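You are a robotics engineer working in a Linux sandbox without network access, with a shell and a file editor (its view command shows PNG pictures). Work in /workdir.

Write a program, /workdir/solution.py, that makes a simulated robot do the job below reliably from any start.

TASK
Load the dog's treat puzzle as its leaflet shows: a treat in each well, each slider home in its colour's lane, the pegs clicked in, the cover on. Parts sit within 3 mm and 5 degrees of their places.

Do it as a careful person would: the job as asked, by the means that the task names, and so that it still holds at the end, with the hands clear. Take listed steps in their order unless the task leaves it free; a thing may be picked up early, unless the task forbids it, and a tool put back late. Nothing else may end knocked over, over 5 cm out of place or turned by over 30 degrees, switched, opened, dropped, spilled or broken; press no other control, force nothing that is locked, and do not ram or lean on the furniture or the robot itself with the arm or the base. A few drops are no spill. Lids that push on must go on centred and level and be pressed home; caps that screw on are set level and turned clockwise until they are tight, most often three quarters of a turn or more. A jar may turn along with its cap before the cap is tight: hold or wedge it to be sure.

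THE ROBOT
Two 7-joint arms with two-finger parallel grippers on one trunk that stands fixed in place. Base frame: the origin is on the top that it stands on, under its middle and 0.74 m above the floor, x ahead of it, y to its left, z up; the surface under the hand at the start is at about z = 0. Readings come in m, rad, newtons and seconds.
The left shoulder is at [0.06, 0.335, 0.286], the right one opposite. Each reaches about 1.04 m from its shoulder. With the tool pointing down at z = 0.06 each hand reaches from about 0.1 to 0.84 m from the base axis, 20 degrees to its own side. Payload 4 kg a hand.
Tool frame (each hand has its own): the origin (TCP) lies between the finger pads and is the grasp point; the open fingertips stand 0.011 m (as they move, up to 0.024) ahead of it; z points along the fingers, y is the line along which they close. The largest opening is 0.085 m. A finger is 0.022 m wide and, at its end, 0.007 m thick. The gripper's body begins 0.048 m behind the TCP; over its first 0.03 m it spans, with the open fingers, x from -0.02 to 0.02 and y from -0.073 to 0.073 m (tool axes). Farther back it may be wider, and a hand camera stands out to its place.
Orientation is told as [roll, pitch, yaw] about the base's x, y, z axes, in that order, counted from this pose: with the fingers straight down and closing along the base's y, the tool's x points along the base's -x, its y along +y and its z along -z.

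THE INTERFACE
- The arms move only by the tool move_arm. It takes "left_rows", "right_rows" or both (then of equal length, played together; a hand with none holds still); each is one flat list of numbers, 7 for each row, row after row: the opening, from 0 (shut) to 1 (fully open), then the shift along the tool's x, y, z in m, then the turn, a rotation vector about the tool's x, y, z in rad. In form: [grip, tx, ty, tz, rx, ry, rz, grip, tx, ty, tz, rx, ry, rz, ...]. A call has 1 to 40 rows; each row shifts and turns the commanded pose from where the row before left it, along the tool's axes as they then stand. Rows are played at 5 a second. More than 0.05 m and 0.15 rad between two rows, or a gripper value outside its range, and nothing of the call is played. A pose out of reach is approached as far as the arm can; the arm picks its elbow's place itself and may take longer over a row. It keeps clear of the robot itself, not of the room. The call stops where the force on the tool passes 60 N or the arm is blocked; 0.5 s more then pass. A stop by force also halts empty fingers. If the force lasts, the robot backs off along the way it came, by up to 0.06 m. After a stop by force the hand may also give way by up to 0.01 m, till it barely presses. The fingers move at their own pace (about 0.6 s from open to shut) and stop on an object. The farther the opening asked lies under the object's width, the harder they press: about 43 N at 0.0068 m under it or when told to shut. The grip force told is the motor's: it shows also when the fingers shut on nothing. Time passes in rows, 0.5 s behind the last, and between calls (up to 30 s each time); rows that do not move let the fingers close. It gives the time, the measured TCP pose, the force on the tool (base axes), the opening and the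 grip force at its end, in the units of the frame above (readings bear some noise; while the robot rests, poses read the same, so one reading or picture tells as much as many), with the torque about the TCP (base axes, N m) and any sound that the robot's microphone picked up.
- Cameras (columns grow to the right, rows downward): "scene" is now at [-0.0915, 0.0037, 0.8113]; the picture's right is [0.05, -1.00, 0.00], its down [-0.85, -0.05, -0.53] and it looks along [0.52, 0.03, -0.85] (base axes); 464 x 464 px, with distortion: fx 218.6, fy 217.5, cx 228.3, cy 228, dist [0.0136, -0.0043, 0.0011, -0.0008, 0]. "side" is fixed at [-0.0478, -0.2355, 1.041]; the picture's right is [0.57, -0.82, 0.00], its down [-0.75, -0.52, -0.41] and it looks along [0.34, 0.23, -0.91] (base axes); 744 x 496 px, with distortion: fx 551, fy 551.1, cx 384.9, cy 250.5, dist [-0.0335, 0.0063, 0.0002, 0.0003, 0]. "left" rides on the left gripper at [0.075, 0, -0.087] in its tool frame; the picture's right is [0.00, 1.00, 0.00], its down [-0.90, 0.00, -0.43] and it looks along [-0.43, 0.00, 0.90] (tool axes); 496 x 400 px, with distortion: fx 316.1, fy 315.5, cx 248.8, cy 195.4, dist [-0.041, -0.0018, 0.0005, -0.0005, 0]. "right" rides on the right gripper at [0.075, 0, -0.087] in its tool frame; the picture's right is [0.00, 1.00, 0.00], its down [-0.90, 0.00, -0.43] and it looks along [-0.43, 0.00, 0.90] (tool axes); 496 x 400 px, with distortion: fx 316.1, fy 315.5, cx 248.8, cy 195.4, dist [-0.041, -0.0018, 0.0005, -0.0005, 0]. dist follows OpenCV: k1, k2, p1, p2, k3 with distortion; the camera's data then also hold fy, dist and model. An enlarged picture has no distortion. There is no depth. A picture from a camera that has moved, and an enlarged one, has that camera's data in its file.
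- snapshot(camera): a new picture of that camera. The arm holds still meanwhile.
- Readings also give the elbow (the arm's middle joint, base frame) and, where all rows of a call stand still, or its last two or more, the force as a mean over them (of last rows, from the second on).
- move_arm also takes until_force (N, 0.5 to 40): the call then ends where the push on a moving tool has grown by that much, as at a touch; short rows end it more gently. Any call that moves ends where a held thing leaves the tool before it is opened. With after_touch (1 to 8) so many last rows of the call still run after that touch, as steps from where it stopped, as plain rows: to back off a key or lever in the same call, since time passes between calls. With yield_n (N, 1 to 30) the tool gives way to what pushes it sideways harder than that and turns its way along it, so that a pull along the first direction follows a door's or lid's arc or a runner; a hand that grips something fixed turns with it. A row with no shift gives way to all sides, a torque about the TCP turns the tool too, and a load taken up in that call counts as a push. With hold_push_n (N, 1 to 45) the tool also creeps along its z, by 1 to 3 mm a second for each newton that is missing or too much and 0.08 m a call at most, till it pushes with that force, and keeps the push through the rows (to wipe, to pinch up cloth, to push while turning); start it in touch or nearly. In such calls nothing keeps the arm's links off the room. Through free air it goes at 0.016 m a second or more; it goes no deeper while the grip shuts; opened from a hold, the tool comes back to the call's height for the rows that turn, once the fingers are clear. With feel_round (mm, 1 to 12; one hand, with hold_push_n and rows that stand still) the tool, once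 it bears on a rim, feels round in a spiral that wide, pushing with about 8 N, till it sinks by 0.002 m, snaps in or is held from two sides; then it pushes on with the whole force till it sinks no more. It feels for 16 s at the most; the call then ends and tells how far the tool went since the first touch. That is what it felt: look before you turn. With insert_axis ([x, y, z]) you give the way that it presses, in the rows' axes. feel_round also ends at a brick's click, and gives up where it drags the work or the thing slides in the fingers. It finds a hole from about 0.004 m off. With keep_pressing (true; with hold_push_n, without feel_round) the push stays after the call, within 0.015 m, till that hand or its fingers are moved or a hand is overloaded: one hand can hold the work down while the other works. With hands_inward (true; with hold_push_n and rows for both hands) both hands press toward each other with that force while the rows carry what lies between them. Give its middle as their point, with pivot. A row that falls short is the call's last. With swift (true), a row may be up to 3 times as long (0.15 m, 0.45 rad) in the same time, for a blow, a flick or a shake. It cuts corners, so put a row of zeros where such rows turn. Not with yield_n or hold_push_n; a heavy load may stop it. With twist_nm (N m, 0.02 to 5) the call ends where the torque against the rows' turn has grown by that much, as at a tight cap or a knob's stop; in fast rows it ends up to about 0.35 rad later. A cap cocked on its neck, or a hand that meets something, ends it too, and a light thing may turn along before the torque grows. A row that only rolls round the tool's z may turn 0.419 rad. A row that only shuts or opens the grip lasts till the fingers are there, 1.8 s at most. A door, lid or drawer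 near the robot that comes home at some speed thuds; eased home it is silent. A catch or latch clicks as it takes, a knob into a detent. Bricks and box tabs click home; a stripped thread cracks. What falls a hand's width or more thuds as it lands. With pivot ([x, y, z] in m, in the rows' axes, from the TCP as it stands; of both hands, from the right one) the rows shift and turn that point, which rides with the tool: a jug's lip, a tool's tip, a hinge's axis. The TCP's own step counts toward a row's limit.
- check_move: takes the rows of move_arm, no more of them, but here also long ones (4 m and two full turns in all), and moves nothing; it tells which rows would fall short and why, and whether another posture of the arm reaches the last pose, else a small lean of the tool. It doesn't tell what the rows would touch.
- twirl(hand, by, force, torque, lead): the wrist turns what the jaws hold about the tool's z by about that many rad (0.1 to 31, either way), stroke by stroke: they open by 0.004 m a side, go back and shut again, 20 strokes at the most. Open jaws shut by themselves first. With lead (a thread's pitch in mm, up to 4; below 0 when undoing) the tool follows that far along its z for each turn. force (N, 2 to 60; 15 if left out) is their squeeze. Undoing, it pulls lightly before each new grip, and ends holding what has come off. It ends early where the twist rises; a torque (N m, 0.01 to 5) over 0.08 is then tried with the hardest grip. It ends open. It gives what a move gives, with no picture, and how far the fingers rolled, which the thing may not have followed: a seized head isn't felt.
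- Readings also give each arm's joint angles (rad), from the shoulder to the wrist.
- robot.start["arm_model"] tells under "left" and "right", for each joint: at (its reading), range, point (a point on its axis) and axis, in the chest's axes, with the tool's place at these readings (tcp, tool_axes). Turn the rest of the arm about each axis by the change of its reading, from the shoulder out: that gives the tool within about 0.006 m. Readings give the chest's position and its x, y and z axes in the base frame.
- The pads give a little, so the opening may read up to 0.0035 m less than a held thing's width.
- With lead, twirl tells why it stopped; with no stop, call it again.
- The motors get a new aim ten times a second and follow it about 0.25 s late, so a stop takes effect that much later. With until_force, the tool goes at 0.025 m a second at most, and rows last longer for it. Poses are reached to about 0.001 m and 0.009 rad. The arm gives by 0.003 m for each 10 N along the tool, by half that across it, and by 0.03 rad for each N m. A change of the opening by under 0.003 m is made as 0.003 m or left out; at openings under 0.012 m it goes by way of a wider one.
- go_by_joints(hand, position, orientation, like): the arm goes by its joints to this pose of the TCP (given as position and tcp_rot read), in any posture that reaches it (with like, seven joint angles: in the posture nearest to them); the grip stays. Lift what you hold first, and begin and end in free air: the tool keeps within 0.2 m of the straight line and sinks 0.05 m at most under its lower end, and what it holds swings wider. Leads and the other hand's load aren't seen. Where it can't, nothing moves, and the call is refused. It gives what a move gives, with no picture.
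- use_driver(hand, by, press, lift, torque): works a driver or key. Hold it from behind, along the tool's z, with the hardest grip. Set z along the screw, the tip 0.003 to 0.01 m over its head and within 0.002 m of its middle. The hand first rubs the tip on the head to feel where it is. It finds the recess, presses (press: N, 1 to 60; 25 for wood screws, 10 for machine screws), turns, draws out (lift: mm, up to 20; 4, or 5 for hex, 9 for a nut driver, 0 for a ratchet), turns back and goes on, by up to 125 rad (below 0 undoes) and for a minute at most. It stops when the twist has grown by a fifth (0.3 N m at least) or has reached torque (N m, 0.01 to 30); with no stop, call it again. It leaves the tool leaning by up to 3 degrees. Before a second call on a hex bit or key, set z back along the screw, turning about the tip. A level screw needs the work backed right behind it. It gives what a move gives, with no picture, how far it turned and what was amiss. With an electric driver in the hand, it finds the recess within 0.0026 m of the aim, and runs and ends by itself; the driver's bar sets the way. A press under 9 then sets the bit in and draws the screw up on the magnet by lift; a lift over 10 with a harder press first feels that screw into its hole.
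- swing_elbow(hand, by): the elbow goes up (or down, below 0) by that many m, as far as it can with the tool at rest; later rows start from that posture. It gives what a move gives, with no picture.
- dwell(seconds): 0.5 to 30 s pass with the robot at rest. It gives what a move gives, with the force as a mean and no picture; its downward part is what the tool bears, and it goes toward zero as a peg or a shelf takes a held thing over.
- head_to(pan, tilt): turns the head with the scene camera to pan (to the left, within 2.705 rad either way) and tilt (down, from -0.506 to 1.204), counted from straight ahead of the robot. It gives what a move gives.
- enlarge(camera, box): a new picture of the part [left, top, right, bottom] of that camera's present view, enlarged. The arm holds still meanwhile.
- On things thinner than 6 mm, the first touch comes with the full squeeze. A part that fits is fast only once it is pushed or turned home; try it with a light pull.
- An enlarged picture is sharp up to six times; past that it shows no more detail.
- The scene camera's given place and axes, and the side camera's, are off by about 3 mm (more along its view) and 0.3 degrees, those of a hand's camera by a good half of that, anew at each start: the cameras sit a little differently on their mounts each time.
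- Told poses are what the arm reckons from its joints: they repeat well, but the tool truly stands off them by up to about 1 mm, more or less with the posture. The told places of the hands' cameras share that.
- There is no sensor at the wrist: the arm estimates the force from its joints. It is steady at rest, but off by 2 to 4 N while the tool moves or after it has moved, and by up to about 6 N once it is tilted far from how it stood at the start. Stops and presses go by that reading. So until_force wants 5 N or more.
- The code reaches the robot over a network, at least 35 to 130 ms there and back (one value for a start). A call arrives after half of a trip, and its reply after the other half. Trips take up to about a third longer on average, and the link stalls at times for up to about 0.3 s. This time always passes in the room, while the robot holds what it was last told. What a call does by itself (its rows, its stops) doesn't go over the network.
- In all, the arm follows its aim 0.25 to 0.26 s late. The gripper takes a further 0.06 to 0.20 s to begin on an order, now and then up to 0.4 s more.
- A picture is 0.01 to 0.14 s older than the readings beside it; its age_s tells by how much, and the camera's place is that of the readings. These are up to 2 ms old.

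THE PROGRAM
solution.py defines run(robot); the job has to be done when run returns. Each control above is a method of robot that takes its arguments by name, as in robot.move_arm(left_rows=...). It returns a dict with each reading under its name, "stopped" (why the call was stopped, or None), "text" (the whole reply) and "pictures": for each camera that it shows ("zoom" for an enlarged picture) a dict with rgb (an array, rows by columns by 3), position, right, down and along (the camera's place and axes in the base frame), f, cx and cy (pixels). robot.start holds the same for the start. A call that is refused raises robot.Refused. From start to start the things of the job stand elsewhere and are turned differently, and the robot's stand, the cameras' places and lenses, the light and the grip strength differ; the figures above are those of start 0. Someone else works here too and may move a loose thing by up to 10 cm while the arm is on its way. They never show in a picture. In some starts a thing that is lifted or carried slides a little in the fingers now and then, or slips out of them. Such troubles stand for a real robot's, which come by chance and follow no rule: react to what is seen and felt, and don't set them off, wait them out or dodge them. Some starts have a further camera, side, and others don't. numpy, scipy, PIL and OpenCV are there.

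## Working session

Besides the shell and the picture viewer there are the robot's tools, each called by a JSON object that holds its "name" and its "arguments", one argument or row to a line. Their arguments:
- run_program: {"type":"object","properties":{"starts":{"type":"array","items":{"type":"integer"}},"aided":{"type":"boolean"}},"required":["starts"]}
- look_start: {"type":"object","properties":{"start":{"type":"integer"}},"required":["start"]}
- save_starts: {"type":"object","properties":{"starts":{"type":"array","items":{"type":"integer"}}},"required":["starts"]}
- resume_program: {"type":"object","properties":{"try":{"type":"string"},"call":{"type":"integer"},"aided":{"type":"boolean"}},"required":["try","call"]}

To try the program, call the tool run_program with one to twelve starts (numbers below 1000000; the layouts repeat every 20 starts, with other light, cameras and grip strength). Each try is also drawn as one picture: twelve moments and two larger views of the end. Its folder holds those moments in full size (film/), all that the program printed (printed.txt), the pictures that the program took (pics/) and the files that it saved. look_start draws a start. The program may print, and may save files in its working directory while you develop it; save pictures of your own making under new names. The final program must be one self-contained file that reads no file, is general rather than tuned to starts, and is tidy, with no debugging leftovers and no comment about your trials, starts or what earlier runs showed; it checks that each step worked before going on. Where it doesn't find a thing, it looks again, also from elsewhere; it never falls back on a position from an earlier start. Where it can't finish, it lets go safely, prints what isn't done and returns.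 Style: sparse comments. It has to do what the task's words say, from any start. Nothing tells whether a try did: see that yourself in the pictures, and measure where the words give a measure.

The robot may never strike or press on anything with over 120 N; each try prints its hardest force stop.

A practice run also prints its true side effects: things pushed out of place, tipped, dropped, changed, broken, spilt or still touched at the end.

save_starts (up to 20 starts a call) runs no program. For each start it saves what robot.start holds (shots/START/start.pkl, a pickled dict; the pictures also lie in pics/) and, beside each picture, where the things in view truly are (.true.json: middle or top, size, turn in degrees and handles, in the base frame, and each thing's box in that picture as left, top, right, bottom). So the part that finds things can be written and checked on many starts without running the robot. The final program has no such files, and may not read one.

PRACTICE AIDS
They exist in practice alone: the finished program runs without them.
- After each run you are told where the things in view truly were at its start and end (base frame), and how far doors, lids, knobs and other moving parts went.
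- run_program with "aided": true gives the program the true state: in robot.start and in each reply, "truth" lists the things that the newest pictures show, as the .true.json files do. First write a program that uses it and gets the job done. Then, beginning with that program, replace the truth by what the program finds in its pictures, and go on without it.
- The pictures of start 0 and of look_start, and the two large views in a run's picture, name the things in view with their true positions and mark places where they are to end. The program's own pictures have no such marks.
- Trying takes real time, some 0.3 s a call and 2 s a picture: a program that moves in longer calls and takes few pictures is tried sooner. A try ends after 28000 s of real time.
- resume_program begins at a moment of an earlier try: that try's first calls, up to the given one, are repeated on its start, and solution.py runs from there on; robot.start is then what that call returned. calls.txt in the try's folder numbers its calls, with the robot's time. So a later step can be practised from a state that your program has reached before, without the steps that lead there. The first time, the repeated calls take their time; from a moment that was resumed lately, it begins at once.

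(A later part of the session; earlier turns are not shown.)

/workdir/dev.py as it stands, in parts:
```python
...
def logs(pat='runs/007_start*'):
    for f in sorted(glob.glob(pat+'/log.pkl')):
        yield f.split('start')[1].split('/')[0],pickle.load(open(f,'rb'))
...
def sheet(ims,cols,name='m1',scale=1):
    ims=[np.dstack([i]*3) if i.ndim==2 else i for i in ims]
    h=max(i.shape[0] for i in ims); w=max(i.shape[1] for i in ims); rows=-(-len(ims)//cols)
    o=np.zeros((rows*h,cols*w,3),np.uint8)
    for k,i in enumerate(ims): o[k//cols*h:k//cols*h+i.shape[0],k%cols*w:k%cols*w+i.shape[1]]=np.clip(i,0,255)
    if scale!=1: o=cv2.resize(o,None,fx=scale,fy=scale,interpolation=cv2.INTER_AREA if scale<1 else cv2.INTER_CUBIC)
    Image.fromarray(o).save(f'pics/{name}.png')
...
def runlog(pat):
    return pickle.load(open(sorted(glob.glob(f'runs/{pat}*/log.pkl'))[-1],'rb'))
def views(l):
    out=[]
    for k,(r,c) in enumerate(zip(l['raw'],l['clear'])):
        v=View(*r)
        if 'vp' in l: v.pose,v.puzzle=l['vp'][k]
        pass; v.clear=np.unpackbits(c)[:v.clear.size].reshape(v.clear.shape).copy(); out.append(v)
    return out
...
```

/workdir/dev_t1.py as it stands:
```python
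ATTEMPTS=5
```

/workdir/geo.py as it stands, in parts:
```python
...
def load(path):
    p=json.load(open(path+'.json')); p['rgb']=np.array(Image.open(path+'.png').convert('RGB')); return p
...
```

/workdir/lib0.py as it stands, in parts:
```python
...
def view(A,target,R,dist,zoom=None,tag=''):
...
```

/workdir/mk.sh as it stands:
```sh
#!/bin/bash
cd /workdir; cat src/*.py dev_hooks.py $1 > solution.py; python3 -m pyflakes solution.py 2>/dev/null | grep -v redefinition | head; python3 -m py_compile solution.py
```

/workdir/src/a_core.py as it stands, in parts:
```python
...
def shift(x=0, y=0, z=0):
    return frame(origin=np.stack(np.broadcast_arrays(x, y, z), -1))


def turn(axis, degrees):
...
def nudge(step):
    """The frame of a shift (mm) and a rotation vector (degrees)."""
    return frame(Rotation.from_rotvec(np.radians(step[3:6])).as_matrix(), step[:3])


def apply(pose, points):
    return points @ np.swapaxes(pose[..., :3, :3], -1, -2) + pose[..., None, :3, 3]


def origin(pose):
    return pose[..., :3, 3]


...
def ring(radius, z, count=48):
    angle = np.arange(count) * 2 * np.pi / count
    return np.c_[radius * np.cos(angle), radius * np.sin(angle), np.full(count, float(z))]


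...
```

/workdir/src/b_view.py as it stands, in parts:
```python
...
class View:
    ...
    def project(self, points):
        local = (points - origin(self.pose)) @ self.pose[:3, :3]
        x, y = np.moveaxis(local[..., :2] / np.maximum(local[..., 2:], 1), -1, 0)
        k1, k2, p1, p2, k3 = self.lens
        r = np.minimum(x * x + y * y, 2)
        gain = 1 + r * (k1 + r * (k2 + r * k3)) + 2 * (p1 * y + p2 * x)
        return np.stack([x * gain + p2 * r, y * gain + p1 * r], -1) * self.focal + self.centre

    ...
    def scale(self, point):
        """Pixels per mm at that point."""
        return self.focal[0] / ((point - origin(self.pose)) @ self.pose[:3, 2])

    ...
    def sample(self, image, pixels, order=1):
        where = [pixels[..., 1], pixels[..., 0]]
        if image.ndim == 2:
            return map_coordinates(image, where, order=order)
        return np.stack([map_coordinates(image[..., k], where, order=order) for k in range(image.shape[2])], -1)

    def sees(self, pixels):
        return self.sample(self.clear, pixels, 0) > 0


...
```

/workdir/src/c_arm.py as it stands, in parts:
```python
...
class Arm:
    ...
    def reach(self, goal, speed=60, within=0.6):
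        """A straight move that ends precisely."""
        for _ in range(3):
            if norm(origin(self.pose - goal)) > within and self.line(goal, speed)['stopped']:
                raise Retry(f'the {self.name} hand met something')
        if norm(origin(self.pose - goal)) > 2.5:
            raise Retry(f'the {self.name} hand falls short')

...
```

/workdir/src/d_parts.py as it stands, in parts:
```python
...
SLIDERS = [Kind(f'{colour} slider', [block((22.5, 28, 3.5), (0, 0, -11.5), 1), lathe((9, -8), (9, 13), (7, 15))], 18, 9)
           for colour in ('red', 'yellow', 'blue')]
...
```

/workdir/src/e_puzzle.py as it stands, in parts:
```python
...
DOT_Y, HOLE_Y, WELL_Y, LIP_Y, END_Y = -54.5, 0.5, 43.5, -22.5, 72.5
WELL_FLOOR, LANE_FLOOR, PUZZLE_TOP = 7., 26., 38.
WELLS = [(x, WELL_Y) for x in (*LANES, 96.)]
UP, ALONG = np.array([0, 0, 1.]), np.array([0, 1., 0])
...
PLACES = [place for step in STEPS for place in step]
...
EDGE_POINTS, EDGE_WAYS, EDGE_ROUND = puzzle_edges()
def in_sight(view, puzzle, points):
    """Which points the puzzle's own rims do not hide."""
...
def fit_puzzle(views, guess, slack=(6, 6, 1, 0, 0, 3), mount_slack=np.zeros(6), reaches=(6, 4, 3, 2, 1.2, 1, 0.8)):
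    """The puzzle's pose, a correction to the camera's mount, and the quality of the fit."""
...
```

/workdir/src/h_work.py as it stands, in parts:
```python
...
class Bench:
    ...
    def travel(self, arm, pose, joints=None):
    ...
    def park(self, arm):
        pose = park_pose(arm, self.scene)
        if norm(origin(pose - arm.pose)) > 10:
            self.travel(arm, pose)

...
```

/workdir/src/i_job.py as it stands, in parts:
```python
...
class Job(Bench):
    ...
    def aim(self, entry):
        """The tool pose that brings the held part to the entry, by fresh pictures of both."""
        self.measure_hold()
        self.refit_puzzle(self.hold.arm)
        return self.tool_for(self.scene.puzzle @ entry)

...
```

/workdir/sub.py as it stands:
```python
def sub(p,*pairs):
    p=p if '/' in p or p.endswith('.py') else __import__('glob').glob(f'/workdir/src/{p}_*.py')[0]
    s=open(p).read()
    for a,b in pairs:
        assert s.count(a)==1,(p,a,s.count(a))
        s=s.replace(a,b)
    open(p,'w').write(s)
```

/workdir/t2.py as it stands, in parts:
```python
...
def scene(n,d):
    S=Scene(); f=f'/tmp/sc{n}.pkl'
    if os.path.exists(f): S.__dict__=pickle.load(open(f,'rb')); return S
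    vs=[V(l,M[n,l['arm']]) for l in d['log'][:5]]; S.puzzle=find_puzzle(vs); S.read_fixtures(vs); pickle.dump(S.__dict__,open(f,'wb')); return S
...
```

View /workdir/pics/m1.png

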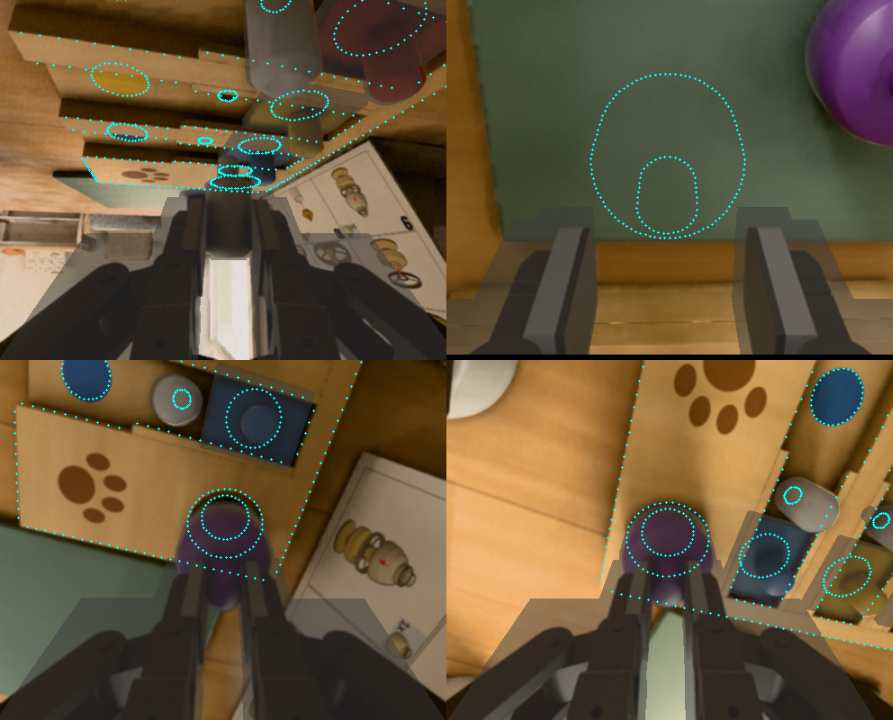

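```bash
cd /workdir && export OMP_NUM_THREADS=1; python3 - <<'E'
import numpy as np,glob
R=[]
for f in glob.glob('runs/015*/swings.txt'):
    for l in open(f):
        p=l.split(); R.append((float(p[1]),float(p[2]),float(p[3]),f[9:16],l))
a=np.array([r[:3] for r in R]); print(len(a), np.percentile(a[:,2],[50,90,99,100]))
for lo,hi in((0,10),(10,30),(30,60),(60,100),(100,300)):
    m=(a[:,1]>lo)&(a[:,1]<=hi); print(lo,hi,m.sum(),np.percentile(a[m,0],[0,10,50,90,100]).round(1), np.percentile((a[m,0]-1)/a[m,1]*57.3,[0,10,50,90,100]).round(1))
for r in sorted(R,key=lambda r:-r[2])[:6]: print(r[3],r[4].strip())
E
grep -h "^[0-9]* [0-9]* puzzle" runs/015*/notes.txt | awk '{print $NF}' | sort -n | awk '{a[NR]=$1} END{print a[1],a[4],a[5],a[8],a[15],a[int(NR/2)],a[NR]}'
```

```text
550 [ 1.6    6.51  26.504 28.6  ]
0 10 24 [0.9 0.9 1.1 1.9 5.6] [-4.8 -1.7  0.8  7.9 30. ]
10 30 106 [1.3 1.4 2.1 4.5 6. ] [ 1.4  2.   2.6  8.9 18.2]
30 60 196 [2.  2.3 3.1 3.9 8.7] [1.8 2.3 2.6 3.1 8.5]
60 100 152 [3.4 3.8 4.7 5.7 8.7] [2.3 2.4 2.7 2.9 4.7]
100 300 72 [ 5.7  6.2  8.  12.5 14.9] [2.6 2.7 2.8 3.4 4.6]
start42 449 4.00 60.6 28.6 [ 33.17   1.78   0.4  100.38   0.11  77.58  57.12] [-27.39  -0.42   0.   102.71   0.    77.72 117.39]
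start47 10 3.80 60.5 28.5 [ 33.12   2.01   0.29 100.38   0.17  77.69  57.12] [-27.42  -0.39   0.   102.73   0.    77.66 117.42]
start42 490 3.90 60.3 28.3 [ 32.89   1.89   0.17 100.5   -0.11  77.52  57.41] [-27.39  -0.42   0.   102.71   0.    77.72 117.39]
start40 586 3.90 59.9 27.3 [ 31.51   1.78  -1.32 100.5    0.    77.41  57.52] [-27.44  -0.4    0.   102.7    0.    77.7  117.44]
start47 596 3.90 59.9 27.3 [ 31.8    2.01  -0.8  100.32  -0.11  77.69  57.52] [-27.42  -0.39   0.   102.73   0.    77.66 117.42]
start42 476 3.90 60.3 26.7 [ 31.23   1.89  -1.72 100.5    0.17  77.41  57.12] [-27.39  -0.42   0.   102.71   0.    77.72 117.39]
0.00 0.64 0.69 0.70 0.72 0.79 0.86
```

```bash
cd /workdir && export OMP_NUM_THREADS=1; python3 - <<'E'
from dev import *
ims=[];out=[]
g=np.dstack([*np.mgrid[55:135:0.25,-90:20:0.25],np.full((320,440),38.)])
for s in (42,47,40):
  L=[l for l in runlog(f'015_start{s}') if l['tag']=='puzzle' and l['call']<330]
  acc=[]
  for l in L:
    v=views(l)[0]; px=v.project(apply(l['pose'],g))
    if v.sees(px).mean()>0.97 and v.pose[2,2]<-0.8: acc.append(v.sample(v.rgb,px)); acc[-1]/=acc[-1].mean()/120
  im=np.median(acc,0); ims.append(im); print(len(acc))
  r=cv2.GaussianBlur(im[...,1].astype(np.float32),(0,0),1); sub_=r[20:280,20:]; th=(np.percentile(sub_,3)+np.percentile(sub_,60))/2
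  for c in cv2.findContours((r<th).astype(np.uint8),cv2.RETR_EXTERNAL,cv2.CHAIN_APPROX_NONE)[0]:
    if 300<cv2.contourArea(c)<9000:
      (a,b),(w,h),ang=cv2.fitEllipse(c); print(s,round(55+b/4,2),round(-90+a/4,2),round(w/8+.12,2),round(h/8+.12,2),round(ang))
sheet(ims,3,scale=0.7)
E
```

```text
3
42 133.24 -22.53 1.92 4.03 94
42 132.59 3.51 2.48 21.84 90
42 109.85 -39.46 4.85 6.85 90
42 99.35 -28.52 5.06 7.1 90
42 92.22 -51.18 11.11 11.76 0
42 85.31 -28.56 5.07 7.1 90
42 74.75 -39.47 5.14 6.97 91
2
47 132.67 -10.82 2.3 92.76 90
47 109.35 -39.55 4.97 6.83 90
47 98.85 -28.74 4.96 6.91 90
47 84.82 -28.69 4.93 6.9 90
47 91.82 -51.29 11.11 11.83 0
47 74.26 -39.59 5.05 6.79 89
47 75.45 -88.99 1.19 45.96 0
2
40 132.94 -52.9 2.12 33.84 90
40 110.01 -39.65 5.06 6.81 90
40 99.54 -28.75 4.9 6.89 90
40 85.49 -28.7 4.92 6.88 89
40 92.49 -51.37 11.26 12.03 1
40 74.91 -39.63 5.1 6.84 89
40 75.91 -88.69 1.47 63.72 0
```

View /workdir/pics/m1.png

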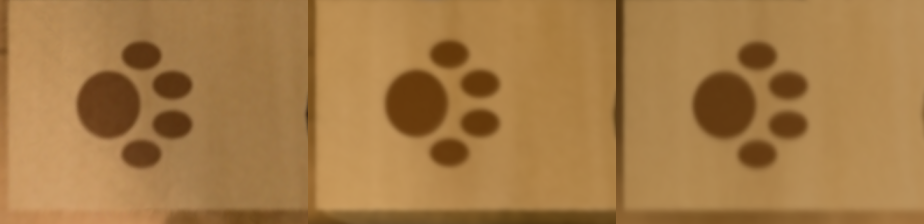

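```bash
cd /workdir && export OMP_NUM_THREADS=1 && python3 - <<'E'
from sub import sub
sub('e',('''    """Points on the puzzle's edges, their directions, and which lie on circles."""
    circles = [(WELLS[3][0], WELL_Y, PUZZLE_TOP, 24)] + [(x, y, LANE_FLOOR, 16.1) for x, y in WELLS]
''','''    """Points on the puzzle's edges, their directions, and which lie on ovals: wells, holes, dots and the paw print."""
    ovals = [(*WELLS[3], PUZZLE_TOP, 24, 24)] + [(x, y, LANE_FLOOR, 16.1, 16.1) for x, y in WELLS]
    ovals += [(92.1, -51.3, PUZZLE_TOP, 11.9, 11.1)]
    ovals += [(92.1 + x, y, PUZZLE_TOP, 5, 6.9) for x, y in ((-17.5, -39.55), (-7, -28.65), (7, -28.65), (17.5, -39.55))]
'''),
('''        circles += [(x, DOT_Y, LANE_FLOOR, 13.5), (x, HOLE_Y, LANE_FLOOR, 5)]''','''        ovals += [(x, DOT_Y, LANE_FLOOR, 13.5, 13.5), (x, HOLE_Y, LANE_FLOOR, 5, 5)]'''),
('''    for x, y, z, radius in circles:
        edges += [(p + [x, y, z], np.cross(p, [0, 0, 1]) / radius, True) for p in ring(radius, 0, 20 + int(radius))]
''','''    for x, y, z, half_x, half_y in ovals:
        axes = np.array([half_x, half_y, 0])
        edges += [(p * axes + [x, y, z], np.cross(p, UP) * axes / half_x, True) for p in ring(1, 0, 10 + int(1.5 * half_x))]
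'''),
('''    """Puzzle edges in sight, and the picture's edges that go with them."""
    use = in_sight(view, pose, EDGE_POINTS) & (EDGE_ROUND | (reach < 1.5))
''','''    """Puzzle edges in sight, and the picture's edges that go with them. Straight ones are easily mistaken from afar."""
    use = in_sight(view, pose, EDGE_POINTS) & view.sees(view.project(apply(pose, EDGE_POINTS)))
    if reach > 1.5 and np.count_nonzero(use & EDGE_ROUND) > 50:
        use &= EDGE_ROUND
'''),
('''    scale = np.median(view.scale(apply(pose, points)))
''','''    scale = view.scale(apply(pose, points.mean(0, keepdims=True) if use.any() else EDGE_POINTS[:1]))[0]
'''))
sub('h',('''    def travel(self, arm, pose, joints=None):
        goal''','''    def travel(self, arm, pose, joints=None):
        self.park(self.right if arm is self.left else self.left)
        self.go(arm, pose, joints)

    def go(self, arm, pose, joints=None):
        goal'''),
('''            self.travel(arm, pose)

    def use(self, arm, opening):
        self.park(self.right if arm is self.left else self.left)
        if''','''            self.go(arm, pose)

    def use(self, arm, opening):
        if'''))
sub('i',('''        target = self.aim(entry)
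        for _ in range(3):
            arm.reach(shift(z=clear) @ target, within=2)
            target = self.aim(entry)
''','''        target, leeway = self.aim(entry), 8.5 if part.kind in SLIDERS else 4.5
        for offset in (0, 0, 1, -1):
            arm.reach(shift(z=clear) @ target, within=2)
            target = shift(*offset * np.cross(arm.pose[:3, 1], UP)) @ self.aim(entry)
'''),
('''            if arm.pose[2, 3] < target[2, 3] + 3.5:''','''            if arm.pose[2, 3] < target[2, 3] + leeway:'''),
('''        if arm.pose[2, 3] > target[2, 3] + 3.5:''','''        if arm.pose[2, 3] > target[2, 3] + leeway:'''))
E
cat > t9.py <<'E'
from dev import *
rng=np.random.default_rng(0)
for s in (42,47,40):
  L=[l for l in runlog(f'015_start{s}') if l['tag']=='puzzle']
  for l in L[::3]+[l for l in L if l['line'].endswith(' 0.00')]:
    v=views(l)[0]; res=[]
    for k in range(5):
        g=l['pose']@nudge(np.r_[rng.normal(0,1.5,2),0,0,0,rng.normal(0,.4)])
        p,_,q=fit_puzzle([v],g,(4,4,.3,0,0,2),reaches=(4,3,2,1.2,.8))
        d=inv(l['pose'])@p; res.append(np.r_[origin(d)[:2],np.degrees(d[1,0]),q])
    res=np.array(res); m=np.median(res,0)
    if np.abs(res-m)[:,:2].max()>0.25 or np.abs(m[:2]).max()>0.3 or m[3]<0.62: print(s,l['call'],l['line'],'med',m,'spread',np.abs(res-m).max(0))
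E
python3 t9.py
```

```text
42 443 puzzle [0. 0. 0.] 0.00 med [-0.7   0.05  0.43  0.63] spread [3.48 0.17 0.25 0.13]
47 212 puzzle [-0.02 -0.13  0.  ] 0.69 med [ 0.05 -0.08  0.06  0.68] spread [5.37 0.25 0.08 0.34]
47 377 puzzle [-0.08  0.16 -0.01] 0.64 med [-0.07  0.09  0.01  0.61] spread [0.07 0.08 0.08 0.01]
47 563 puzzle [0. 0. 0.] 0.00 med [1.17 0.6  0.03 0.84] spread [0.05 0.07 0.05 0.  ]
```

```bash
cd /workdir && export OMP_NUM_THREADS=1 && python3 - <<'E'
from sub import sub
sub('h',('''        pose, _, quality = fit_puzzle([view], self.scene.puzzle, (4, 4, 0.3, 0, 0, 2), reaches=(4, 3, 2, 1.2, 0.8))
''','''        pose, _, quality = max((fit_puzzle([view], self.scene.puzzle @ shift(*step), (4, 4, 0.3, 0, 0, 2), reaches=(4, 3, 2, 1.2, 0.8))
                                for step in np.r_[np.zeros((1, 3)), ring(3, 0, 4)]), key=lambda fit: fit[2])
'''))
E
./mk.sh dev_t1.py; cat > rep.sh <<'E'
#!/bin/bash
# rep.sh RUN : the notable lines of each try
for d in runs/$1*; do echo == $d; grep -E "$2down True|felt|pressed (32|45)|SETBACK|CRASH|thud|EVENT go|EVENT move_arm stopped.*(block|60|left the)" $d/notes.txt | sed 's/stopped in row.*got//; s/it found no way.*//; s/; the commanded pose is now the measured one//' | cut -c1-170 | head -${3:-40}; done
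E
chmod +x rep.sh
```

```text
(no output)
```

{"name": "run_program", "arguments": {
  "starts": [42,41,43,44],
  "aided": true
}}

```text
start 42: the program ran to its end; ended at 1263 s after 719 calls; force stops 0; side effects: none; picture: runs/016_start42/film.png
truly, at the start (base frame, m): treat puzzle middle [0.315, -0.15, 0.019], turned -90.0 degrees; round dog treat middle [0.366, 0.128, 0.018], turned -152.0 degrees; round dog treat middle [0.228, 0.196, 0.018], turned 75.0 degrees; round dog treat middle [0.166, 0.074, 0.018], turned 37.0 degrees; round dog treat middle [0.349, 0.217, 0.018], turned 108.0 degrees; red slider middle [0.383, -0.526, 0.025], turned 39.0 degrees; yellow slider middle [0.303, -0.355, 0.025], turned -76.0 degrees; blue slider middle [0.22, -0.503, 0.025], turned -64.0 degrees; round cover middle [0.361, -0.443, 0.035], turned -111.0 degrees; locking peg middle [0.331, 0.08, 0.021], turned 100.0 degrees; locking peg middle [0.245, 0.057, 0.021], turned 52.0 degrees; locking peg middle [0.183, 0.025, 0.019], turned -37.0 degrees; oil lamp leaflet middle [0.569, -0.4, 0.133], turned -90.0 degrees; treat puzzle leaflet middle [0.541, 0.138, 0.133], turned -95.0 degrees; slider board middle [0.294, -0.461, 0.005], turned -79.0 degrees; treat board middle [0.255, 0.162, 0.012], turned -76.0 degrees
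truly, at the end (base frame, m): treat puzzle middle [0.316, -0.15, 0.019], turned -90.0 degrees; round dog treat middle [0.36, -0.119, 0.015], turned 106.0 degrees; round dog treat middle [0.36, -0.248, 0.015], turned -43.0 degrees; round dog treat middle [0.36, -0.057, 0.015], turned 14.0 degrees; round dog treat middle [0.36, -0.18, 0.015], turned -173.0 degrees; red slider middle [0.361, -0.057, 0.041], turned 90.0 degrees; yellow slider middle [0.361, -0.119, 0.041], turned -90.0 degrees; blue slider middle [0.361, -0.181, 0.041], turned -90.0 degrees; round cover middle [0.359, -0.246, 0.054], turned -52.0 degrees; locking peg middle [0.317, -0.181, 0.036], turned -64.0 degrees; locking peg middle [0.317, -0.057, 0.036], turned -124.0 degrees; locking peg middle [0.318, -0.12, 0.037], turned 101.0 degrees; slider board middle [0.294, -0.461, 0.005], turned -79.0 degrees; oil lamp leaflet middle [0.569, -0.4, 0.133], turned -90.0 degrees; treat board middle [0.255, 0.162, 0.012], turned -76.0 degrees; treat puzzle leaflet middle [0.541, 0.138, 0.133], turned -95.0 degrees
Setback: the cover does not sit right
Setback: no cover is found
Setback: no cover is found
Setback: no cover is found
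Setback: no cover is found
Not done: the cover on

start 41: the program ran to its end; ended at 1623 s after 839 calls; force stops 1, the hardest at 60 N; side effects: none; picture: runs/016_start41/film.png
truly, at the start (base frame, m): treat puzzle middle [0.302, -0.048, 0.019], turned 33.0 degrees; round dog treat middle [0.302, 0.156, 0.018], turned -12.0 degrees; round dog treat middle [0.479, 0.183, 0.011], turned -12.0 degrees; round dog treat middle [0.212, 0.164, 0.008], turned 13.0 degrees; round dog treat middle [0.451, 0.33, 0.018], turned -37.0 degrees; red slider middle [0.408, -0.412, 0.025], turned 58.0 degrees; yellow slider middle [0.214, -0.443, 0.021], turned -2.0 degrees; blue slider middle [0.232, -0.315, 0.025], turned 102.0 degrees; round cover middle [0.33, -0.314, 0.035], turned -57.0 degrees; locking peg middle [0.383, 0.351, 0.011], turned 103.0 degrees; locking peg middle [0.332, 0.213, 0.021], turned -170.0 degrees; locking peg middle [0.437, 0.19, 0.021], turned -28.0 degrees; treat puzzle leaflet middle [0.616, 0.183, 0.133], turned -89.0 degrees; treat board middle [0.345, 0.225, 0.012], turned -90.0 degrees; oil lamp leaflet middle [0.619, -0.3, 0.133], turned -90.0 degrees; slider board middle [0.335, -0.348, 0.005], turned -79.0 degrees
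truly, at the end (base frame, m): treat puzzle middle [0.302, -0.048, 0.019], turned 33.0 degrees; round dog treat middle [0.2, -0.063, 0.015], turned -141.0 degrees; round dog treat middle [0.36, 0.041, 0.015], turned -42.0 degrees; round dog treat middle [0.305, 0.005, 0.015], turned 51.0 degrees; round dog treat middle [0.252, -0.028, 0.015], turned -106.0 degrees; red slider middle [0.199, -0.061, 0.041], turned 33.0 degrees; yellow slider middle [0.251, -0.027, 0.041], turned 33.0 degrees; blue slider middle [0.303, 0.006, 0.041], turned 33.0 degrees; round cover middle [0.357, 0.041, 0.051], turned -2.0 degrees; locking peg middle [0.275, -0.064, 0.036], turned -125.0 degrees; locking peg middle [0.223, -0.098, 0.036], turned -69.0 degrees; locking peg middle [0.328, -0.031, 0.036], turned -98.0 degrees; slider board middle [0.335, -0.348, 0.005], turned -79.0 degrees; treat board middle [0.345, 0.225, 0.012], turned -90.0 degrees; oil lamp leaflet middle [0.619, -0.3, 0.133], turned -90.0 degrees
Setback: the blue slider is not where it was
Setback: stopped (left hand): the held thing left the tool; the commanded pose is now the measured one
Setback: the peg does not sit right
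Setback: the puzzle is not where it was
Setback: no cover is found
Not done: the cover on

start 43: the program ran to its end; ended at 1555 s after 780 calls; force stops 0; side effects: none; picture: runs/016_start43/film.png
truly, at the start (base frame, m): treat puzzle middle [0.318, 0.046, 0.019], turned 174.0 degrees; round dog treat middle [0.33, 0.416, 0.018], turned 12.0 degrees; round dog treat middle [0.21, 0.216, 0.013], turned 92.0 degrees; round dog treat middle [0.408, 0.202, 0.008], turned -75.0 degrees; round dog treat middle [0.247, 0.324, 0.018], turned -5.0 degrees; red slider middle [0.224, -0.254, 0.025], turned 86.0 degrees; yellow slider middle [0.359, -0.353, 0.023], turned 81.0 degrees; blue slider middle [0.458, -0.293, 0.021], turned 154.0 degrees; round cover middle [0.324, -0.152, 0.035], turned 174.0 degrees; locking peg middle [0.204, 0.383, 0.011], turned 158.0 degrees; locking peg middle [0.371, 0.188, 0.011], turned 139.0 degrees; locking peg middle [0.48, 0.298, 0.013], turned 46.0 degrees; treat puzzle leaflet middle [0.617, 0.305, 0.133], turned -90.0 degrees; treat board middle [0.345, 0.325, 0.012], turned -90.0 degrees; oil lamp leaflet middle [0.619, -0.2, 0.133], turned -90.0 degrees; slider board middle [0.332, -0.229, 0.005], turned -102.0 degrees
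truly, at the end (base frame, m): treat puzzle middle [0.317, 0.045, 0.019], turned 174.0 degrees; round dog treat middle [0.341, -0.001, 0.015], turned 109.0 degrees; round dog treat middle [0.218, 0.012, 0.015], turned 175.0 degrees; round dog treat middle [0.281, 0.007, 0.015], turned -94.0 degrees; round dog treat middle [0.405, -0.008, 0.015], turned -18.0 degrees; red slider middle [0.405, -0.009, 0.041], turned 174.0 degrees; yellow slider middle [0.344, -0.002, 0.041], turned 174.0 degrees; blue slider middle [0.282, 0.004, 0.041], turned 174.0 degrees; round cover middle [0.217, 0.012, 0.051], turned -161.0 degrees; locking peg middle [0.287, 0.048, 0.037], turned 43.0 degrees; locking peg middle [0.41, 0.034, 0.036], turned 35.0 degrees; locking peg middle [0.349, 0.041, 0.037], turned -31.0 degrees; treat board middle [0.345, 0.334, 0.012], turned -88.0 degrees; slider board middle [0.332, -0.229, 0.005], turned -102.0 degrees; treat puzzle leaflet middle [0.617, 0.305, 0.133], turned -90.0 degrees
Setback: the treat is not gripped well
The puzzle is loaded.

start 44: the program ran to its end; ended at 1192 s after 584 calls; force stops 0; side effects: none; picture: runs/016_start44/film.png
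truly, at the start (base frame, m): treat puzzle middle [0.272, 0.072, 0.019], turned 19.0 degrees; round dog treat middle [0.242, 0.37, 0.018], turned -84.0 degrees; round dog treat middle [0.188, 0.269, 0.018], turned -36.0 degrees; round dog treat middle [0.305, 0.446, 0.013], turned 11.0 degrees; round dog treat middle [0.304, 0.368, 0.018], turned -17.0 degrees; red slider middle [0.227, -0.284, 0.025], turned 164.0 degrees; yellow slider middle [0.323, -0.241, 0.025], turned 12.0 degrees; blue slider middle [0.233, -0.165, 0.025], turned -64.0 degrees; round cover middle [0.382, -0.098, 0.031], turned -16.0 degrees; locking peg middle [0.259, 0.232, 0.021], turned 165.0 degrees; locking peg middle [0.439, 0.349, 0.011], turned 19.0 degrees; treat puzzle leaflet middle [0.565, 0.303, 0.133], turned -88.0 degrees; treat board middle [0.295, 0.325, 0.012], turned -90.0 degrees; oil lamp leaflet middle [0.569, -0.2, 0.133], turned -90.0 degrees; slider board middle [0.308, -0.213, 0.005], turned -98.0 degrees
truly, at the end (base frame, m): treat puzzle middle [0.272, 0.073, 0.019], turned 19.0 degrees; round dog treat middle [0.228, 0.106, 0.015], turned -120.0 degrees; round dog treat middle [0.169, 0.084, 0.015], turned -87.0 degrees; round dog treat middle [0.349, 0.144, 0.015], turned -72.0 degrees; round dog treat middle [0.286, 0.127, 0.015], turned -145.0 degrees; red slider middle [0.169, 0.085, 0.041], turned -161.0 degrees; yellow slider middle [0.228, 0.105, 0.041], turned 19.0 degrees; blue slider middle [0.287, 0.125, 0.041], turned 19.0 degrees; round cover middle [0.382, -0.098, 0.031], turned -16.0 degrees; locking peg middle [0.156, 0.404, 0.011], turned 165.0 degrees; locking peg middle [0.184, 0.044, 0.036], turned -143.0 degrees; locking peg middle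 [0.242, 0.064, 0.036], turned 29.0 degrees; treat board middle [0.295, 0.325, 0.012], turned -90.0 degrees; treat puzzle leaflet middle [0.565, 0.303, 0.133], turned -88.0 degrees; slider board middle [0.308, -0.213, 0.005], turned -98.0 degrees; oil lamp leaflet middle [0.569, -0.2, 0.133], turned -90.0 degrees
Setback: the peg is not where it was
Setback: the peg is not where it was
Setback: the peg is not where it was
Setback: the peg is not where it was
Setback: the peg is not where it was
Not done: the peg behind the blue slider, the cover on
```

```bash
cd /workdir && ./rep.sh 016 "" 30; for s in 42 41 43; do echo == $s cover; sed -n '/plan the cover/,$p' runs/016_start$s/notes.txt | grep -vE " puzzle | survey" | sed 's/stopped in row.*got//' | cut -c1-200 | head -24; done; echo == 44; sed -n '/plan the peg behind the blue/,$p' runs/016_start44/notes.txt | cut -c1-160 | head -14
```

```text
== runs/016_start41
232 480 down True [ 0.61  0.14 10.97] [ 0.2 -0.8 -0.1] 
292 580 SETBACK the blue slider is not where it was
359 727 down True [ 0.18 -0.6  10.24] [0.1 1.1 0.8] 
364 730 down True [-0.16 -0.18 10.12] [-0.5  1.   1. ] 
371 735 down True [ 0.16 -0.15  9.88] [0.  1.2 1.6] 
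376 738 down True [ 0.46 -0.63  9.99] [0.7 1.  0.5] 
377 745 felt stopped in row 2 (left hand): it sank and bears again, or is held from two sides [ 0.86 -2.13 -1.71] [0.4 1.4 0.9]
443 849 down True [ 0.27 -0.13  9.32] [1.8 1.2 2.5] 
450 854 down True [-0.57  0.11  9.34] [2.3 0.9 2.6] 
455 858 down True [0.28 0.28 9.01] [1.2 0.7 1.3] 
460 863 down True [-0.31 -0.04  7.12] [1.3 0.  1.8] 
461 867 felt stopped in row 2 (left hand): it sank and bears again, or is held from two sides [-0.61 -0.34 -0.88] [1.7 0.2 1.8]
470 884 pressed 32 None [ 0.36 -1.67  3.92] [-3.2  6.9 31.8] 
471 885 EVENT move_arm stopped in row 4 (left hand): the force on the tool passed its limit at 60 N (the readings are from after the stop) heard: snap
471 885 pressed 45 stopped in row 4 (left hand): the force on the tool passed its limit at 60 N (the readings are from after the stop) [-0.14 -1.37  0.52] [-0.1  0.2  0.3
491 930 EVENT go_by_joints stopped (left hand): the held thing left the tool 
491 930 SETBACK stopped (left hand): the held thing left the tool
571 1115 down True [ 0.12 -0.57  6.39] [ 1.8 -0.5  1.5] 
578 1121 down True [-0.21 -0.32  5.9 ] [0.3 0.1 2.9] 
585 1127 down True [-0.06 -0.18  5.65] [2.6 0.  2.6] 
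592 1133 down True [-0.31  0.78  5.88] [2.3 0.1 2.1] 
593 1150 felt None [ 3.09 -0.62  3.28] [ 2.7 -1.  10.1]
602 1166 pressed 32 None [ 0.56 -4.7  13.52] [-2.5  3.5 32.2] 
603 1169 pressed 45 None [  1.46 -10.6   13.12] [-4.5 -1.4 44.4] 
612 1184 SETBACK the peg does not sit right
746 1466 down True [-0.27  0.13  6.91] [ 0.1 -0.4 -0.2] 
785 1516 down True [ 0.33 -0.09  3.73] [ 1.5 -1.6 -0.4] 
794 1531 pressed 32 None [ 0.74 -0.04  0.02] [-5.2 -8.9 32.1] 
795 1534 pressed 45 None [ 0.74  0.06 -0.08] [ -7.6 -11.9  43.6] 
800 1542 SETBACK the puzzle is not where it was
== runs/016_start42
241 456 down True [-0.18  0.53 10.54] [ 0.2 -0.8  1.2] 
247 460 down True [ 0.37  0.18 10.56] [0.  0.5 1. ] 
385 694 down True [-0.51 -0.23  2.97] [ 0.4 -2.   2.8] 
395 712 pressed 32 None [ 0.15 -1.42 -0.08] [-5.7  2.4 32.6] heard: snap
443 788 down True [ 1.38 -0.94  7.8 ] [-0.3 -0.4  2.1] 
449 794 down True [-0.2   0.25  2.31] [ 0.4 -4.1  4.1] 
458 814 pressed 32 None [ 0.92 -2.96  3.82] [-3.1 -0.1 32.3] 
459 816 pressed 45 None [ 0.92 -3.56  3.12] [-5.   2.4 44.7] 
474 838 pressed 32 None [ 1.29 -2.05  0.22] [-3.9  5.1 32.2] heard: snap
504 879 down True [-0.62 -0.2   2.13] [ 0.1 -0.6 -3.3] 
513 898 pressed 32 None [ 0.99 -0.3  -0.38] [-3.2 -4.  31.7] heard: snap
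539 930 down True [-0.28  0.05 11.88] [0.5 0.  0.8] 
545 934 down True [ 1.1   0.57 11.47] [1.2 0.1 0.8] 
550 937 down True [ 0.02  0.65 10.77] [ 0.1 -1.   0.8] 
555 942 down True [-0.15  0.26  4.07] [0.4 1.  2. ] 
564 957 pressed 32 None [0.37 0.42 3.12] [-4.7 -1.7 30.3] 
565 959 pressed 45 None [0.47 0.12 2.82] [-7.3 -2.6 45.2] 
573 966 SETBACK the cover does not sit right
608 1039 SETBACK no cover is found
644 1112 SETBACK no cover is found
680 1184 SETBACK no cover is found
716 1256 SETBACK no cover is found
== runs/016_start43
286 640 SETBACK the treat is not gripped well
526 1107 down True [ 0.73  0.41 10.83] [-1.3  1.1 -0.4] 
593 1222 down True [-0.08 -0.25  6.71] [-0.3 -0.2  1.4] 
658 1359 down True [-0.75  0.11  6.35] [ 0.6  2.8 -0.4] 
662 1363 down True [-0.46 -0.07  6.06] [0.1 3.9 0.1] 
676 1385 pressed 32 None [0.63 2.89 4.32] [-5.  -4.5 31.7] 
677 1388 pressed 45 None [1.03 3.59 4.02] [-7.3 -6.  44.9] 
768 1531 pressed 32 None [0.36 0.3  0.12] [-3.6 -6.5 32.7] 
769 1534 pressed 45 None [0.36 0.3  0.02] [-5.1 -9.8 46.6] 
== runs/016_start44
453 834 SETBACK the peg is not where it was
485 925 SETBACK the peg is not where it was
516 1014 SETBACK the peg is not where it was
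547 1098 SETBACK the peg is not where it was
578 1183 SETBACK the peg is not where it was
== 42 cover
521 905 plan the cover on 0.00 0.24 []
524 917 pregrasp right 0.00 [-0.12  0.11  0.29] 1.06
527 921 gripped 16.10 30.00 [ 0.6 -0.2  1.5] [-0.14  0.05 -0.05]
530 923 hold [0.05 0.09 0.05] [ 0.   -0.04  0.  ] 0.99
530 923 hold [-0.61  0.21  1.37] [0.07 0.54 0.  ] 0.99
532 926 hold [-5.45  1.6   0.  ] [-0.03 -0.    0.  ] 0.70
532 926 hold [-6.49  1.35  7.45] [-2.92 -4.   -0.  ] 0.83
535 927 hold [-0.94  0.65  0.  ] [-0.02  0.01  0.  ] 0.79
535 927 hold [-1.67  0.51  8.3 ] [-2.46 -4.63 -0.  ] 0.82
539 930 EVENT move_arm  
539 930 down True [-0.28  0.05 11.88] [0.5 0.  0.8] 
541 931 hold [ 0.71 -0.42  0.01] [ 0.02 -0.    0.  ] 0.74
541 931 hold [-0.39 -0.29  7.89] [-1.12 -3.89  0.  ] 0.86
545 934 EVENT move_arm  
545 934 down True [ 1.1   0.57 11.47] [1.2 0.1 0.8] 
547 935 hold [-0.15  0.08  0.  ] [ 0.01  0.01 -0.  ] 0.67
547 935 hold [-0.53 -0.43  6.79] [-2.2  -4.26 -0.  ] 0.81
550 937 EVENT move_arm  
550 937 down True [ 0.02  0.65 10.77] [ 0.1 -1.   0.8] 
552 938 hold [0.22 0.22 0.03] [-0.   -0.02 -0.  ] 0.68
552 938 hold [-0.47 -0.21  6.55] [-1.81 -3.65 -0.  ] 0.91
555 942 EVENT move_arm  
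555 942 down True [-0.15  0.26  4.07] [0.4 1.  2. ] 
562 952 EVENT move_arm  
== 41 cover
768 1492 plan the cover on 0.41 0.73 []
772 1503 pregrasp right 0.00 [ 0.85  0.52 -0.13] 0.90
775 1507 gripped 15.90 28.80 [-0.1  0.1 -1.7] [0.43 0.   0.37]
778 1509 hold [0.44 0.1  0.07] [-0.02 -0.07  0.  ] 0.90
778 1509 hold [0.25 0.06 0.58] [ 0.04 -0.37 -0.  ] 0.90
780 1512 hold [-0.39 -0.76  0.02] [ 0.02 -0.03 -0.  ] 0.70
780 1512 hold [ 0.62 -0.57  3.49] [ 1.25 -6.36 -0.  ] 0.87
783 1514 hold [-0.2   0.07 -0.03] [-0.    0.03 -0.  ] 0.85
783 1514 hold [-2.03 -0.24  3.15] [-0.13  2.52  0.  ] 0.87
785 1516 EVENT move_arm  
785 1516 down True [ 0.33 -0.09  3.73] [ 1.5 -1.6 -0.4] 
792 1526 touch None [0.64 0.06 0.12] [ 0.5 -1.2  1.4] 
793 1528 pressed 20 None [ 0.74 -0.04  0.02] [-3.  -6.  20.4] 
794 1531 pressed 32 None [ 0.74 -0.04  0.02] [-5.2 -8.9 32.1] 
795 1534 pressed 45 None [ 0.74  0.06 -0.08] [ -7.6 -11.9  43.6] 
837 1615 SETBACK no cover is found
== 43 cover
741 1495 plan the cover on 0.07 0.28 []
744 1503 pregrasp right 0.00 [-0.54  0.12 -0.02] 1.03
747 1507 gripped 15.90 43.20 [ 1.2 -1.1  0.2] [ 0.15 -0.23  1.06]
750 1509 hold [0.17 0.59 0.03] [-0.01 -0.01 -0.  ] 0.85
750 1509 hold [-1.38  0.7   3.53] [-0.46  1.1  -0.  ] 0.98
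753 1512 hold [-0.59 -0.19  0.05] [ 0.02 -0.03 -0.  ] 0.83
753 1512 hold [-3.11  0.35  3.25] [-1.07 -3.03 -0.  ] 0.84
756 1514 hold [ 0.19 -0.11  0.03] [ 0.01 -0.   -0.  ] 0.86
756 1514 hold [-3.19  0.53  3.44] [-1.18 -4.36  0.  ] 0.84
759 1516 down False [0.45 0.41 0.83] [ 0.2  2.  -0.8] 
766 1526 touch None [0.36 0.2  0.22] [-0.5  0.7  2.4] 
767 1529 pressed 20 None [0.36 0.2  0.12] [-2.5 -3.8 21.1] 
768 1531 pressed 32 None [0.36 0.3  0.12] [-3.6 -6.5 32.7] 
769 1534 pressed 45 None [0.36 0.3  0.02] [-5.1 -9.8 46.6] 
777 1542 inplace the cover on [-0.11  0.38 -0.23] 0.24 1.16
== 44
450 828 plan the peg behind the blue slider 6.70 inf [np.float64(8.571566124259574)]
453 834 pregrasp left 45.00 [0. 0. 0.] 0.00
453 834 SETBACK the peg is not where it was
468 863 survey [270.97  72.95   0.  ]
475 885 inspect cover [381.53 -98.15  31.24] 20.37 0.93
482 913 inspect peg [154.71 403.95  11.22] 89.87 0.76
482 913 plan the peg behind the blue slider 7.37 inf [np.float64(9.244072794159159)]
485 925 pregrasp left 45.00 [0. 0. 0.] 0.00
485 925 SETBACK the peg is not where it was
499 952 survey [271.19  72.67   0.  ]
506 976 inspect cover [381.58 -98.11  31.33] 20.58 0.93
513 1003 inspect peg [154.71 403.94  11.39] 89.49 0.76
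513 1003 plan the peg behind the blue slider 7.95 inf [np.float64(9.819064108298242)]
516 1014 pregrasp left 45.00 [0. 0. 0.] 0.00
```

```bash
cd /workdir && export OMP_NUM_THREADS=1; cat > t10.py <<'E'
from dev import *
import sys
def tp(T):
    p=[t for t in T if t['name']=='treat puzzle']
    return p and shift(*1000*np.array(p[0]['centre'])*[1,1,0])@turn('z',p[0]['yaw'])
for d in sorted(glob.glob(f'runs/{sys.argv[1]}*')):
  L=pickle.load(open(d+'/log.pkl','rb')); print('==',d); T=None; what=None
  for l in L:
    if l['truth']: T=l['truth']; st=l['state']
    if l['tag']=='plan': what=l['line']
    if what and sys.argv[2] in what and l['tag'] in('down','touch','inplace','felt','pressed'):
        s=''
        if l['tag'] in ('down','touch','inplace'):
          P=tp(T); 
          pl=[p for p in PLACES if p.name in what][0]
          c=[(apply(inv(P),1000*np.array([t['centre']]))[0]-pl.home,t['tilt']) for t in T if sys.argv[3] in t['name']] if len(P) else []
          c=sorted(c,key=lambda e:norm(e[0][:2]))[:1]; s=f' | truth before {c[0][0].round(0)} tilt {c[0][1]}' if c else ''
        print(l['call'],__import__('re').sub(r'stopped in row.*(got|one|stop\))','STOP',l['line'])[:110].replace('the peg behind the ',''),s)
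E
python3 t10.py 016 "the peg" peg
```

```text
== runs/016_start41
443 down True [ 0.27 -0.13  9.32] [1.8 1.2 2.5]   | truth before [-1.  3. 28.] tilt 3
450 down True [-0.57  0.11  9.34] [2.3 0.9 2.6]   | truth before [-2.  3. 28.] tilt 3
455 down True [0.28 0.28 9.01] [1.2 0.7 1.3]   | truth before [-2.  3. 28.] tilt 3
460 down True [-0.31 -0.04  7.12] [1.3 0.  1.8]   | truth before [-3.  4. 28.] tilt 3
461 felt STOP [-0.61 -0.34 -0.88] [1.7 0.2 1.8] 
468 touch STOP [ 0.86 -0.47  4.62] [0.2 0.9 1. ]   | truth before [0. 0. 5.] tilt 1
469 pressed 20 None [ 0.46 -0.87  4.22] [-1.9  5.1 20.5]  
470 pressed 32 None [ 0.36 -1.67  3.92] [-3.2  6.9 31.8]  
471 pressed 45 STOP [-0.14 -1.37  0.52] [-0.1  0.2  0.3] heard: snap 
480 inplace red slider [-0.02 -0.58  0.45] 2.15 0.83  | truth before [-0.  1.  0.] tilt 2
571 down True [ 0.12 -0.57  6.39] [ 1.8 -0.5  1.5]   | truth before [ 3. -4. 31.] tilt 2
578 down True [-0.21 -0.32  5.9 ] [0.3 0.1 2.9]   | truth before [ 3. -4. 31.] tilt 2
585 down True [-0.06 -0.18  5.65] [2.6 0.  2.6]   | truth before [ 2. -4. 31.] tilt 2
592 down True [-0.31  0.78  5.88] [2.3 0.1 2.1]   | truth before [ 2. -2. 31.] tilt 2
593 felt None [ 3.09 -0.62  3.28] [ 2.7 -1.  10.1] 
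600 touch STOP [ 0.96 -1.2  13.62] [0.8 0.3 0.8]   | truth before [ 5. -7. 14.] tilt 0
601 pressed 20 None [ 0.66 -2.6  13.62] [-1.2  2.5 19.7]  
602 pressed 32 None [ 0.56 -4.7  13.52] [-2.5  3.5 32.2]  
603 pressed 45 None [  1.46 -10.6   13.12] [-4.5 -1.4 44.4]  
612 inplace yellow slider [0. 0. 0.] 0.00 0.00  | truth before [ 5. -7. 14.] tilt 0
668 inplace yellow slider [ 5.57 -8.11 14.54] 0.14 0.00  | truth before [ 5. -7. 14.] tilt 0
686 down False [-0.01 -0.68  2.01] [ 1.  -3.2  5.8]   | truth before [ 0.  2. 29.] tilt 2
693 touch STOP [ 0.06 -0.45  4.92] [ 0.4 -0.3  0.4]   | truth before [-0.  1. 10.] tilt 1
694 pressed 20 None [ 0.86 -0.75  0.22] [-0.7  4.1 20.3] heard: snap 
702 inplace yellow slider [ 0.13 -0.18  0.59] 1.13 0.91  | truth before [-0.  1.  0.] tilt 1
746 down True [-0.27  0.13  6.91] [ 0.1 -0.4 -0.2]   | truth before [-0.  1. 29.] tilt 0
752 down False [-0.15 -0.29  2.59] [ 0.9 -0.8  6.6]   | truth before [ 0. -0. 29.] tilt 0
759 touch STOP [ 0.08 -0.57  4.02] [0.4 0.6 0.8]   | truth before [-1.  0.  8.] tilt 0
760 pressed 20 None [ 0.18 -0.47 -0.08] [-4.   3.8 19.8] heard: snap 
768 inplace blue slider [-0.07 -0.27  0.35] 1.36 0.95  | truth before [ 0. -0.  0.] tilt 1
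== runs/016_start42
385 down True [-0.51 -0.23  2.97] [ 0.4 -2.   2.8]   | truth before [ 0.  0. 29.] tilt 0
393 touch STOP [ 0.05 -0.12  5.22] [-0.4 -2.7  1. ]   | truth before [0. 0. 9.] tilt 0
394 pressed 20 None [ 0.85 -1.32  4.02] [-1.7 -0.4 21. ]  
395 pressed 32 None [ 0.15 -1.42 -0.08] [-5.7  2.4 32.6] heard: snap 
403 inplace red slider [0.4  0.36 0.59] 2.14 0.93  | truth before [0. 2. 0.] tilt 2
443 down True [ 1.38 -0.94  7.8 ] [-0.3 -0.4  2.1]   | truth before [-0. -0. 28.] tilt 1
449 down True [-0.2   0.25  2.31] [ 0.4 -4.1  4.1]   | truth before [-0. -0. 29.] tilt 3
456 touch None [ 0.32 -1.46  4.82] [-1.9 -3.4 12.3]   | truth before [-0.  2.  9.] tilt 2
457 pressed 20 None [ 0.82 -2.36  4.02] [-1.9 -2.  20.7]  
458 pressed 32 None [ 0.92 -2.96  3.82] [-3.1 -0.1 32.3]  
459 pressed 45 None [ 0.92 -3.56  3.12] [-5.   2.4 44.7]  
467 inplace yellow slider [0.02 0.27 3.13] 1.52 0.88  | truth before [-0.  0.  3.] tilt 1
472 touch None [ 0.29 -0.25  2.52] [-0.9 -0.1  9.2]   | truth before [-0.  0.  3.] tilt 1
473 pressed 20 None [ 1.29 -1.85  1.82] [-1.1  0.8 20.8]  
474 pressed 32 None [ 1.29 -2.05  0.22] [-3.9  5.1 32.2] heard: snap 
482 inplace yellow slider [0.81 0.57 0.89] 3.34 0.93  | truth before [1. 2. 1.] tilt 3
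504 down True [-0.62 -0.2   2.13] [ 0.1 -0.6 -3.3]   | truth before [ 0.  2. 28.] tilt 1
511 touch STOP [0.99 0.7  4.32] [ 2.  -0.6  2. ]   | truth before [0. 0. 7.] tilt 0
512 pressed 20 None [1.99 0.3  3.02] [ 0.5 -3.1 15. ]  
513 pressed 32 None [ 0.99 -0.3  -0.38] [-3.2 -4.  31.7] heard: snap 
521 inplace blue slider [-0.12  0.45  0.06] 0.72 0.88  | truth before [0. 0. 0.] tilt 1
== runs/016_start43
593 down True [-0.08 -0.25  6.71] [-0.3 -0.2  1.4]   | truth before [-0. -2. 28.] tilt 1
597 down False [0.35 0.2  2.58] [0.6 1.8 7.1]   | truth before [ 0.  2. 29.] tilt 1
605 touch None [ 1.18 -1.24  4.42] [ 1.3  1.4 11.6]   | truth before [0. 1. 8.] tilt 1
606 pressed 20 None [ 1.28 -0.04 -0.58] [-1.2  5.2 19.5] heard: snap 
614 inplace red slider [-0.46  0.53  0.42] 1.42 0.91  | truth before [-1.  1.  0.] tilt 1
658 down True [-0.75  0.11  6.35] [ 0.6  2.8 -0.4]   | truth before [ 2.  0. 30.] tilt 0
662 down True [-0.46 -0.07  6.06] [0.1 3.9 0.1]   | truth before [-2. -1. 30.] tilt 3
667 down False [ 0.48 -0.08  1.9 ] [0.4 1.2 6.3]   | truth before [-3. -0. 29.] tilt 4
674 touch STOP [0.83 1.89 7.02] [0.6 0.2 0.7]   | truth before [-2.  0.  9.] tilt 4
675 pressed 20 None [0.53 2.19 4.82] [-4.2 -2.7 20.2]  
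676 pressed 32 None [0.63 2.89 4.32] [-5.  -4.5 31.7]  
677 pressed 45 None [1.03 3.59 4.02] [-7.3 -6.  44.9]  
685 inplace yellow slider [-0.52  0.09  1.58] 1.58 0.88  | truth before [-1.  0.  1.] tilt 2
726 down False [-0.05  1.09  1.98] [1.  3.4 2.1]   | truth before [-1.  2. 29.] tilt 0
733 touch None [0.13 0.76 1.22] [-1.8 -0.2  8.7] heard: snap  | truth before [ 0. -0.  7.] tilt 0
741 inplace blue slider [-0.21  0.03  1.03] 0.29 0.90  | truth before [-1. -0.  1.] tilt 0
== runs/016_start44
369 down False [-0.56 -0.03  0.79] [0.2 1.7 2.7]   | truth before [ 0.  1. 30.] tilt 0
376 touch STOP [ 1.08 -0.93  3.52] [-1.3  1.8 -0.2]   | truth before [-1.  0.  7.] tilt 1
377 pressed 20 None [ 0.88 -0.23 -0.18] [-2.6  5.9 18.5] heard: snap 
385 inplace red slider [0.04 0.14 0.27] 0.74 0.94  | truth before [0. 1. 0.] tilt 1
434 down False [-0.85 -0.19  1.13] [-0.8  0.1  3.8]   | truth before [-0.  1. 29.] tilt 2
441 touch STOP [0.73 0.27 4.12] [1.7 1.8 2.4]   | truth before [-0.  1.  6.] tilt 0
442 pressed 20 None [ 0.33  0.47 -0.18] [-0.4  6.1 21.5] heard: snap 
450 inplace yellow slider [-0.02  0.18  0.2 ] 0.31 0.89  | truth before [-0.  1.  0.] tilt 0
```

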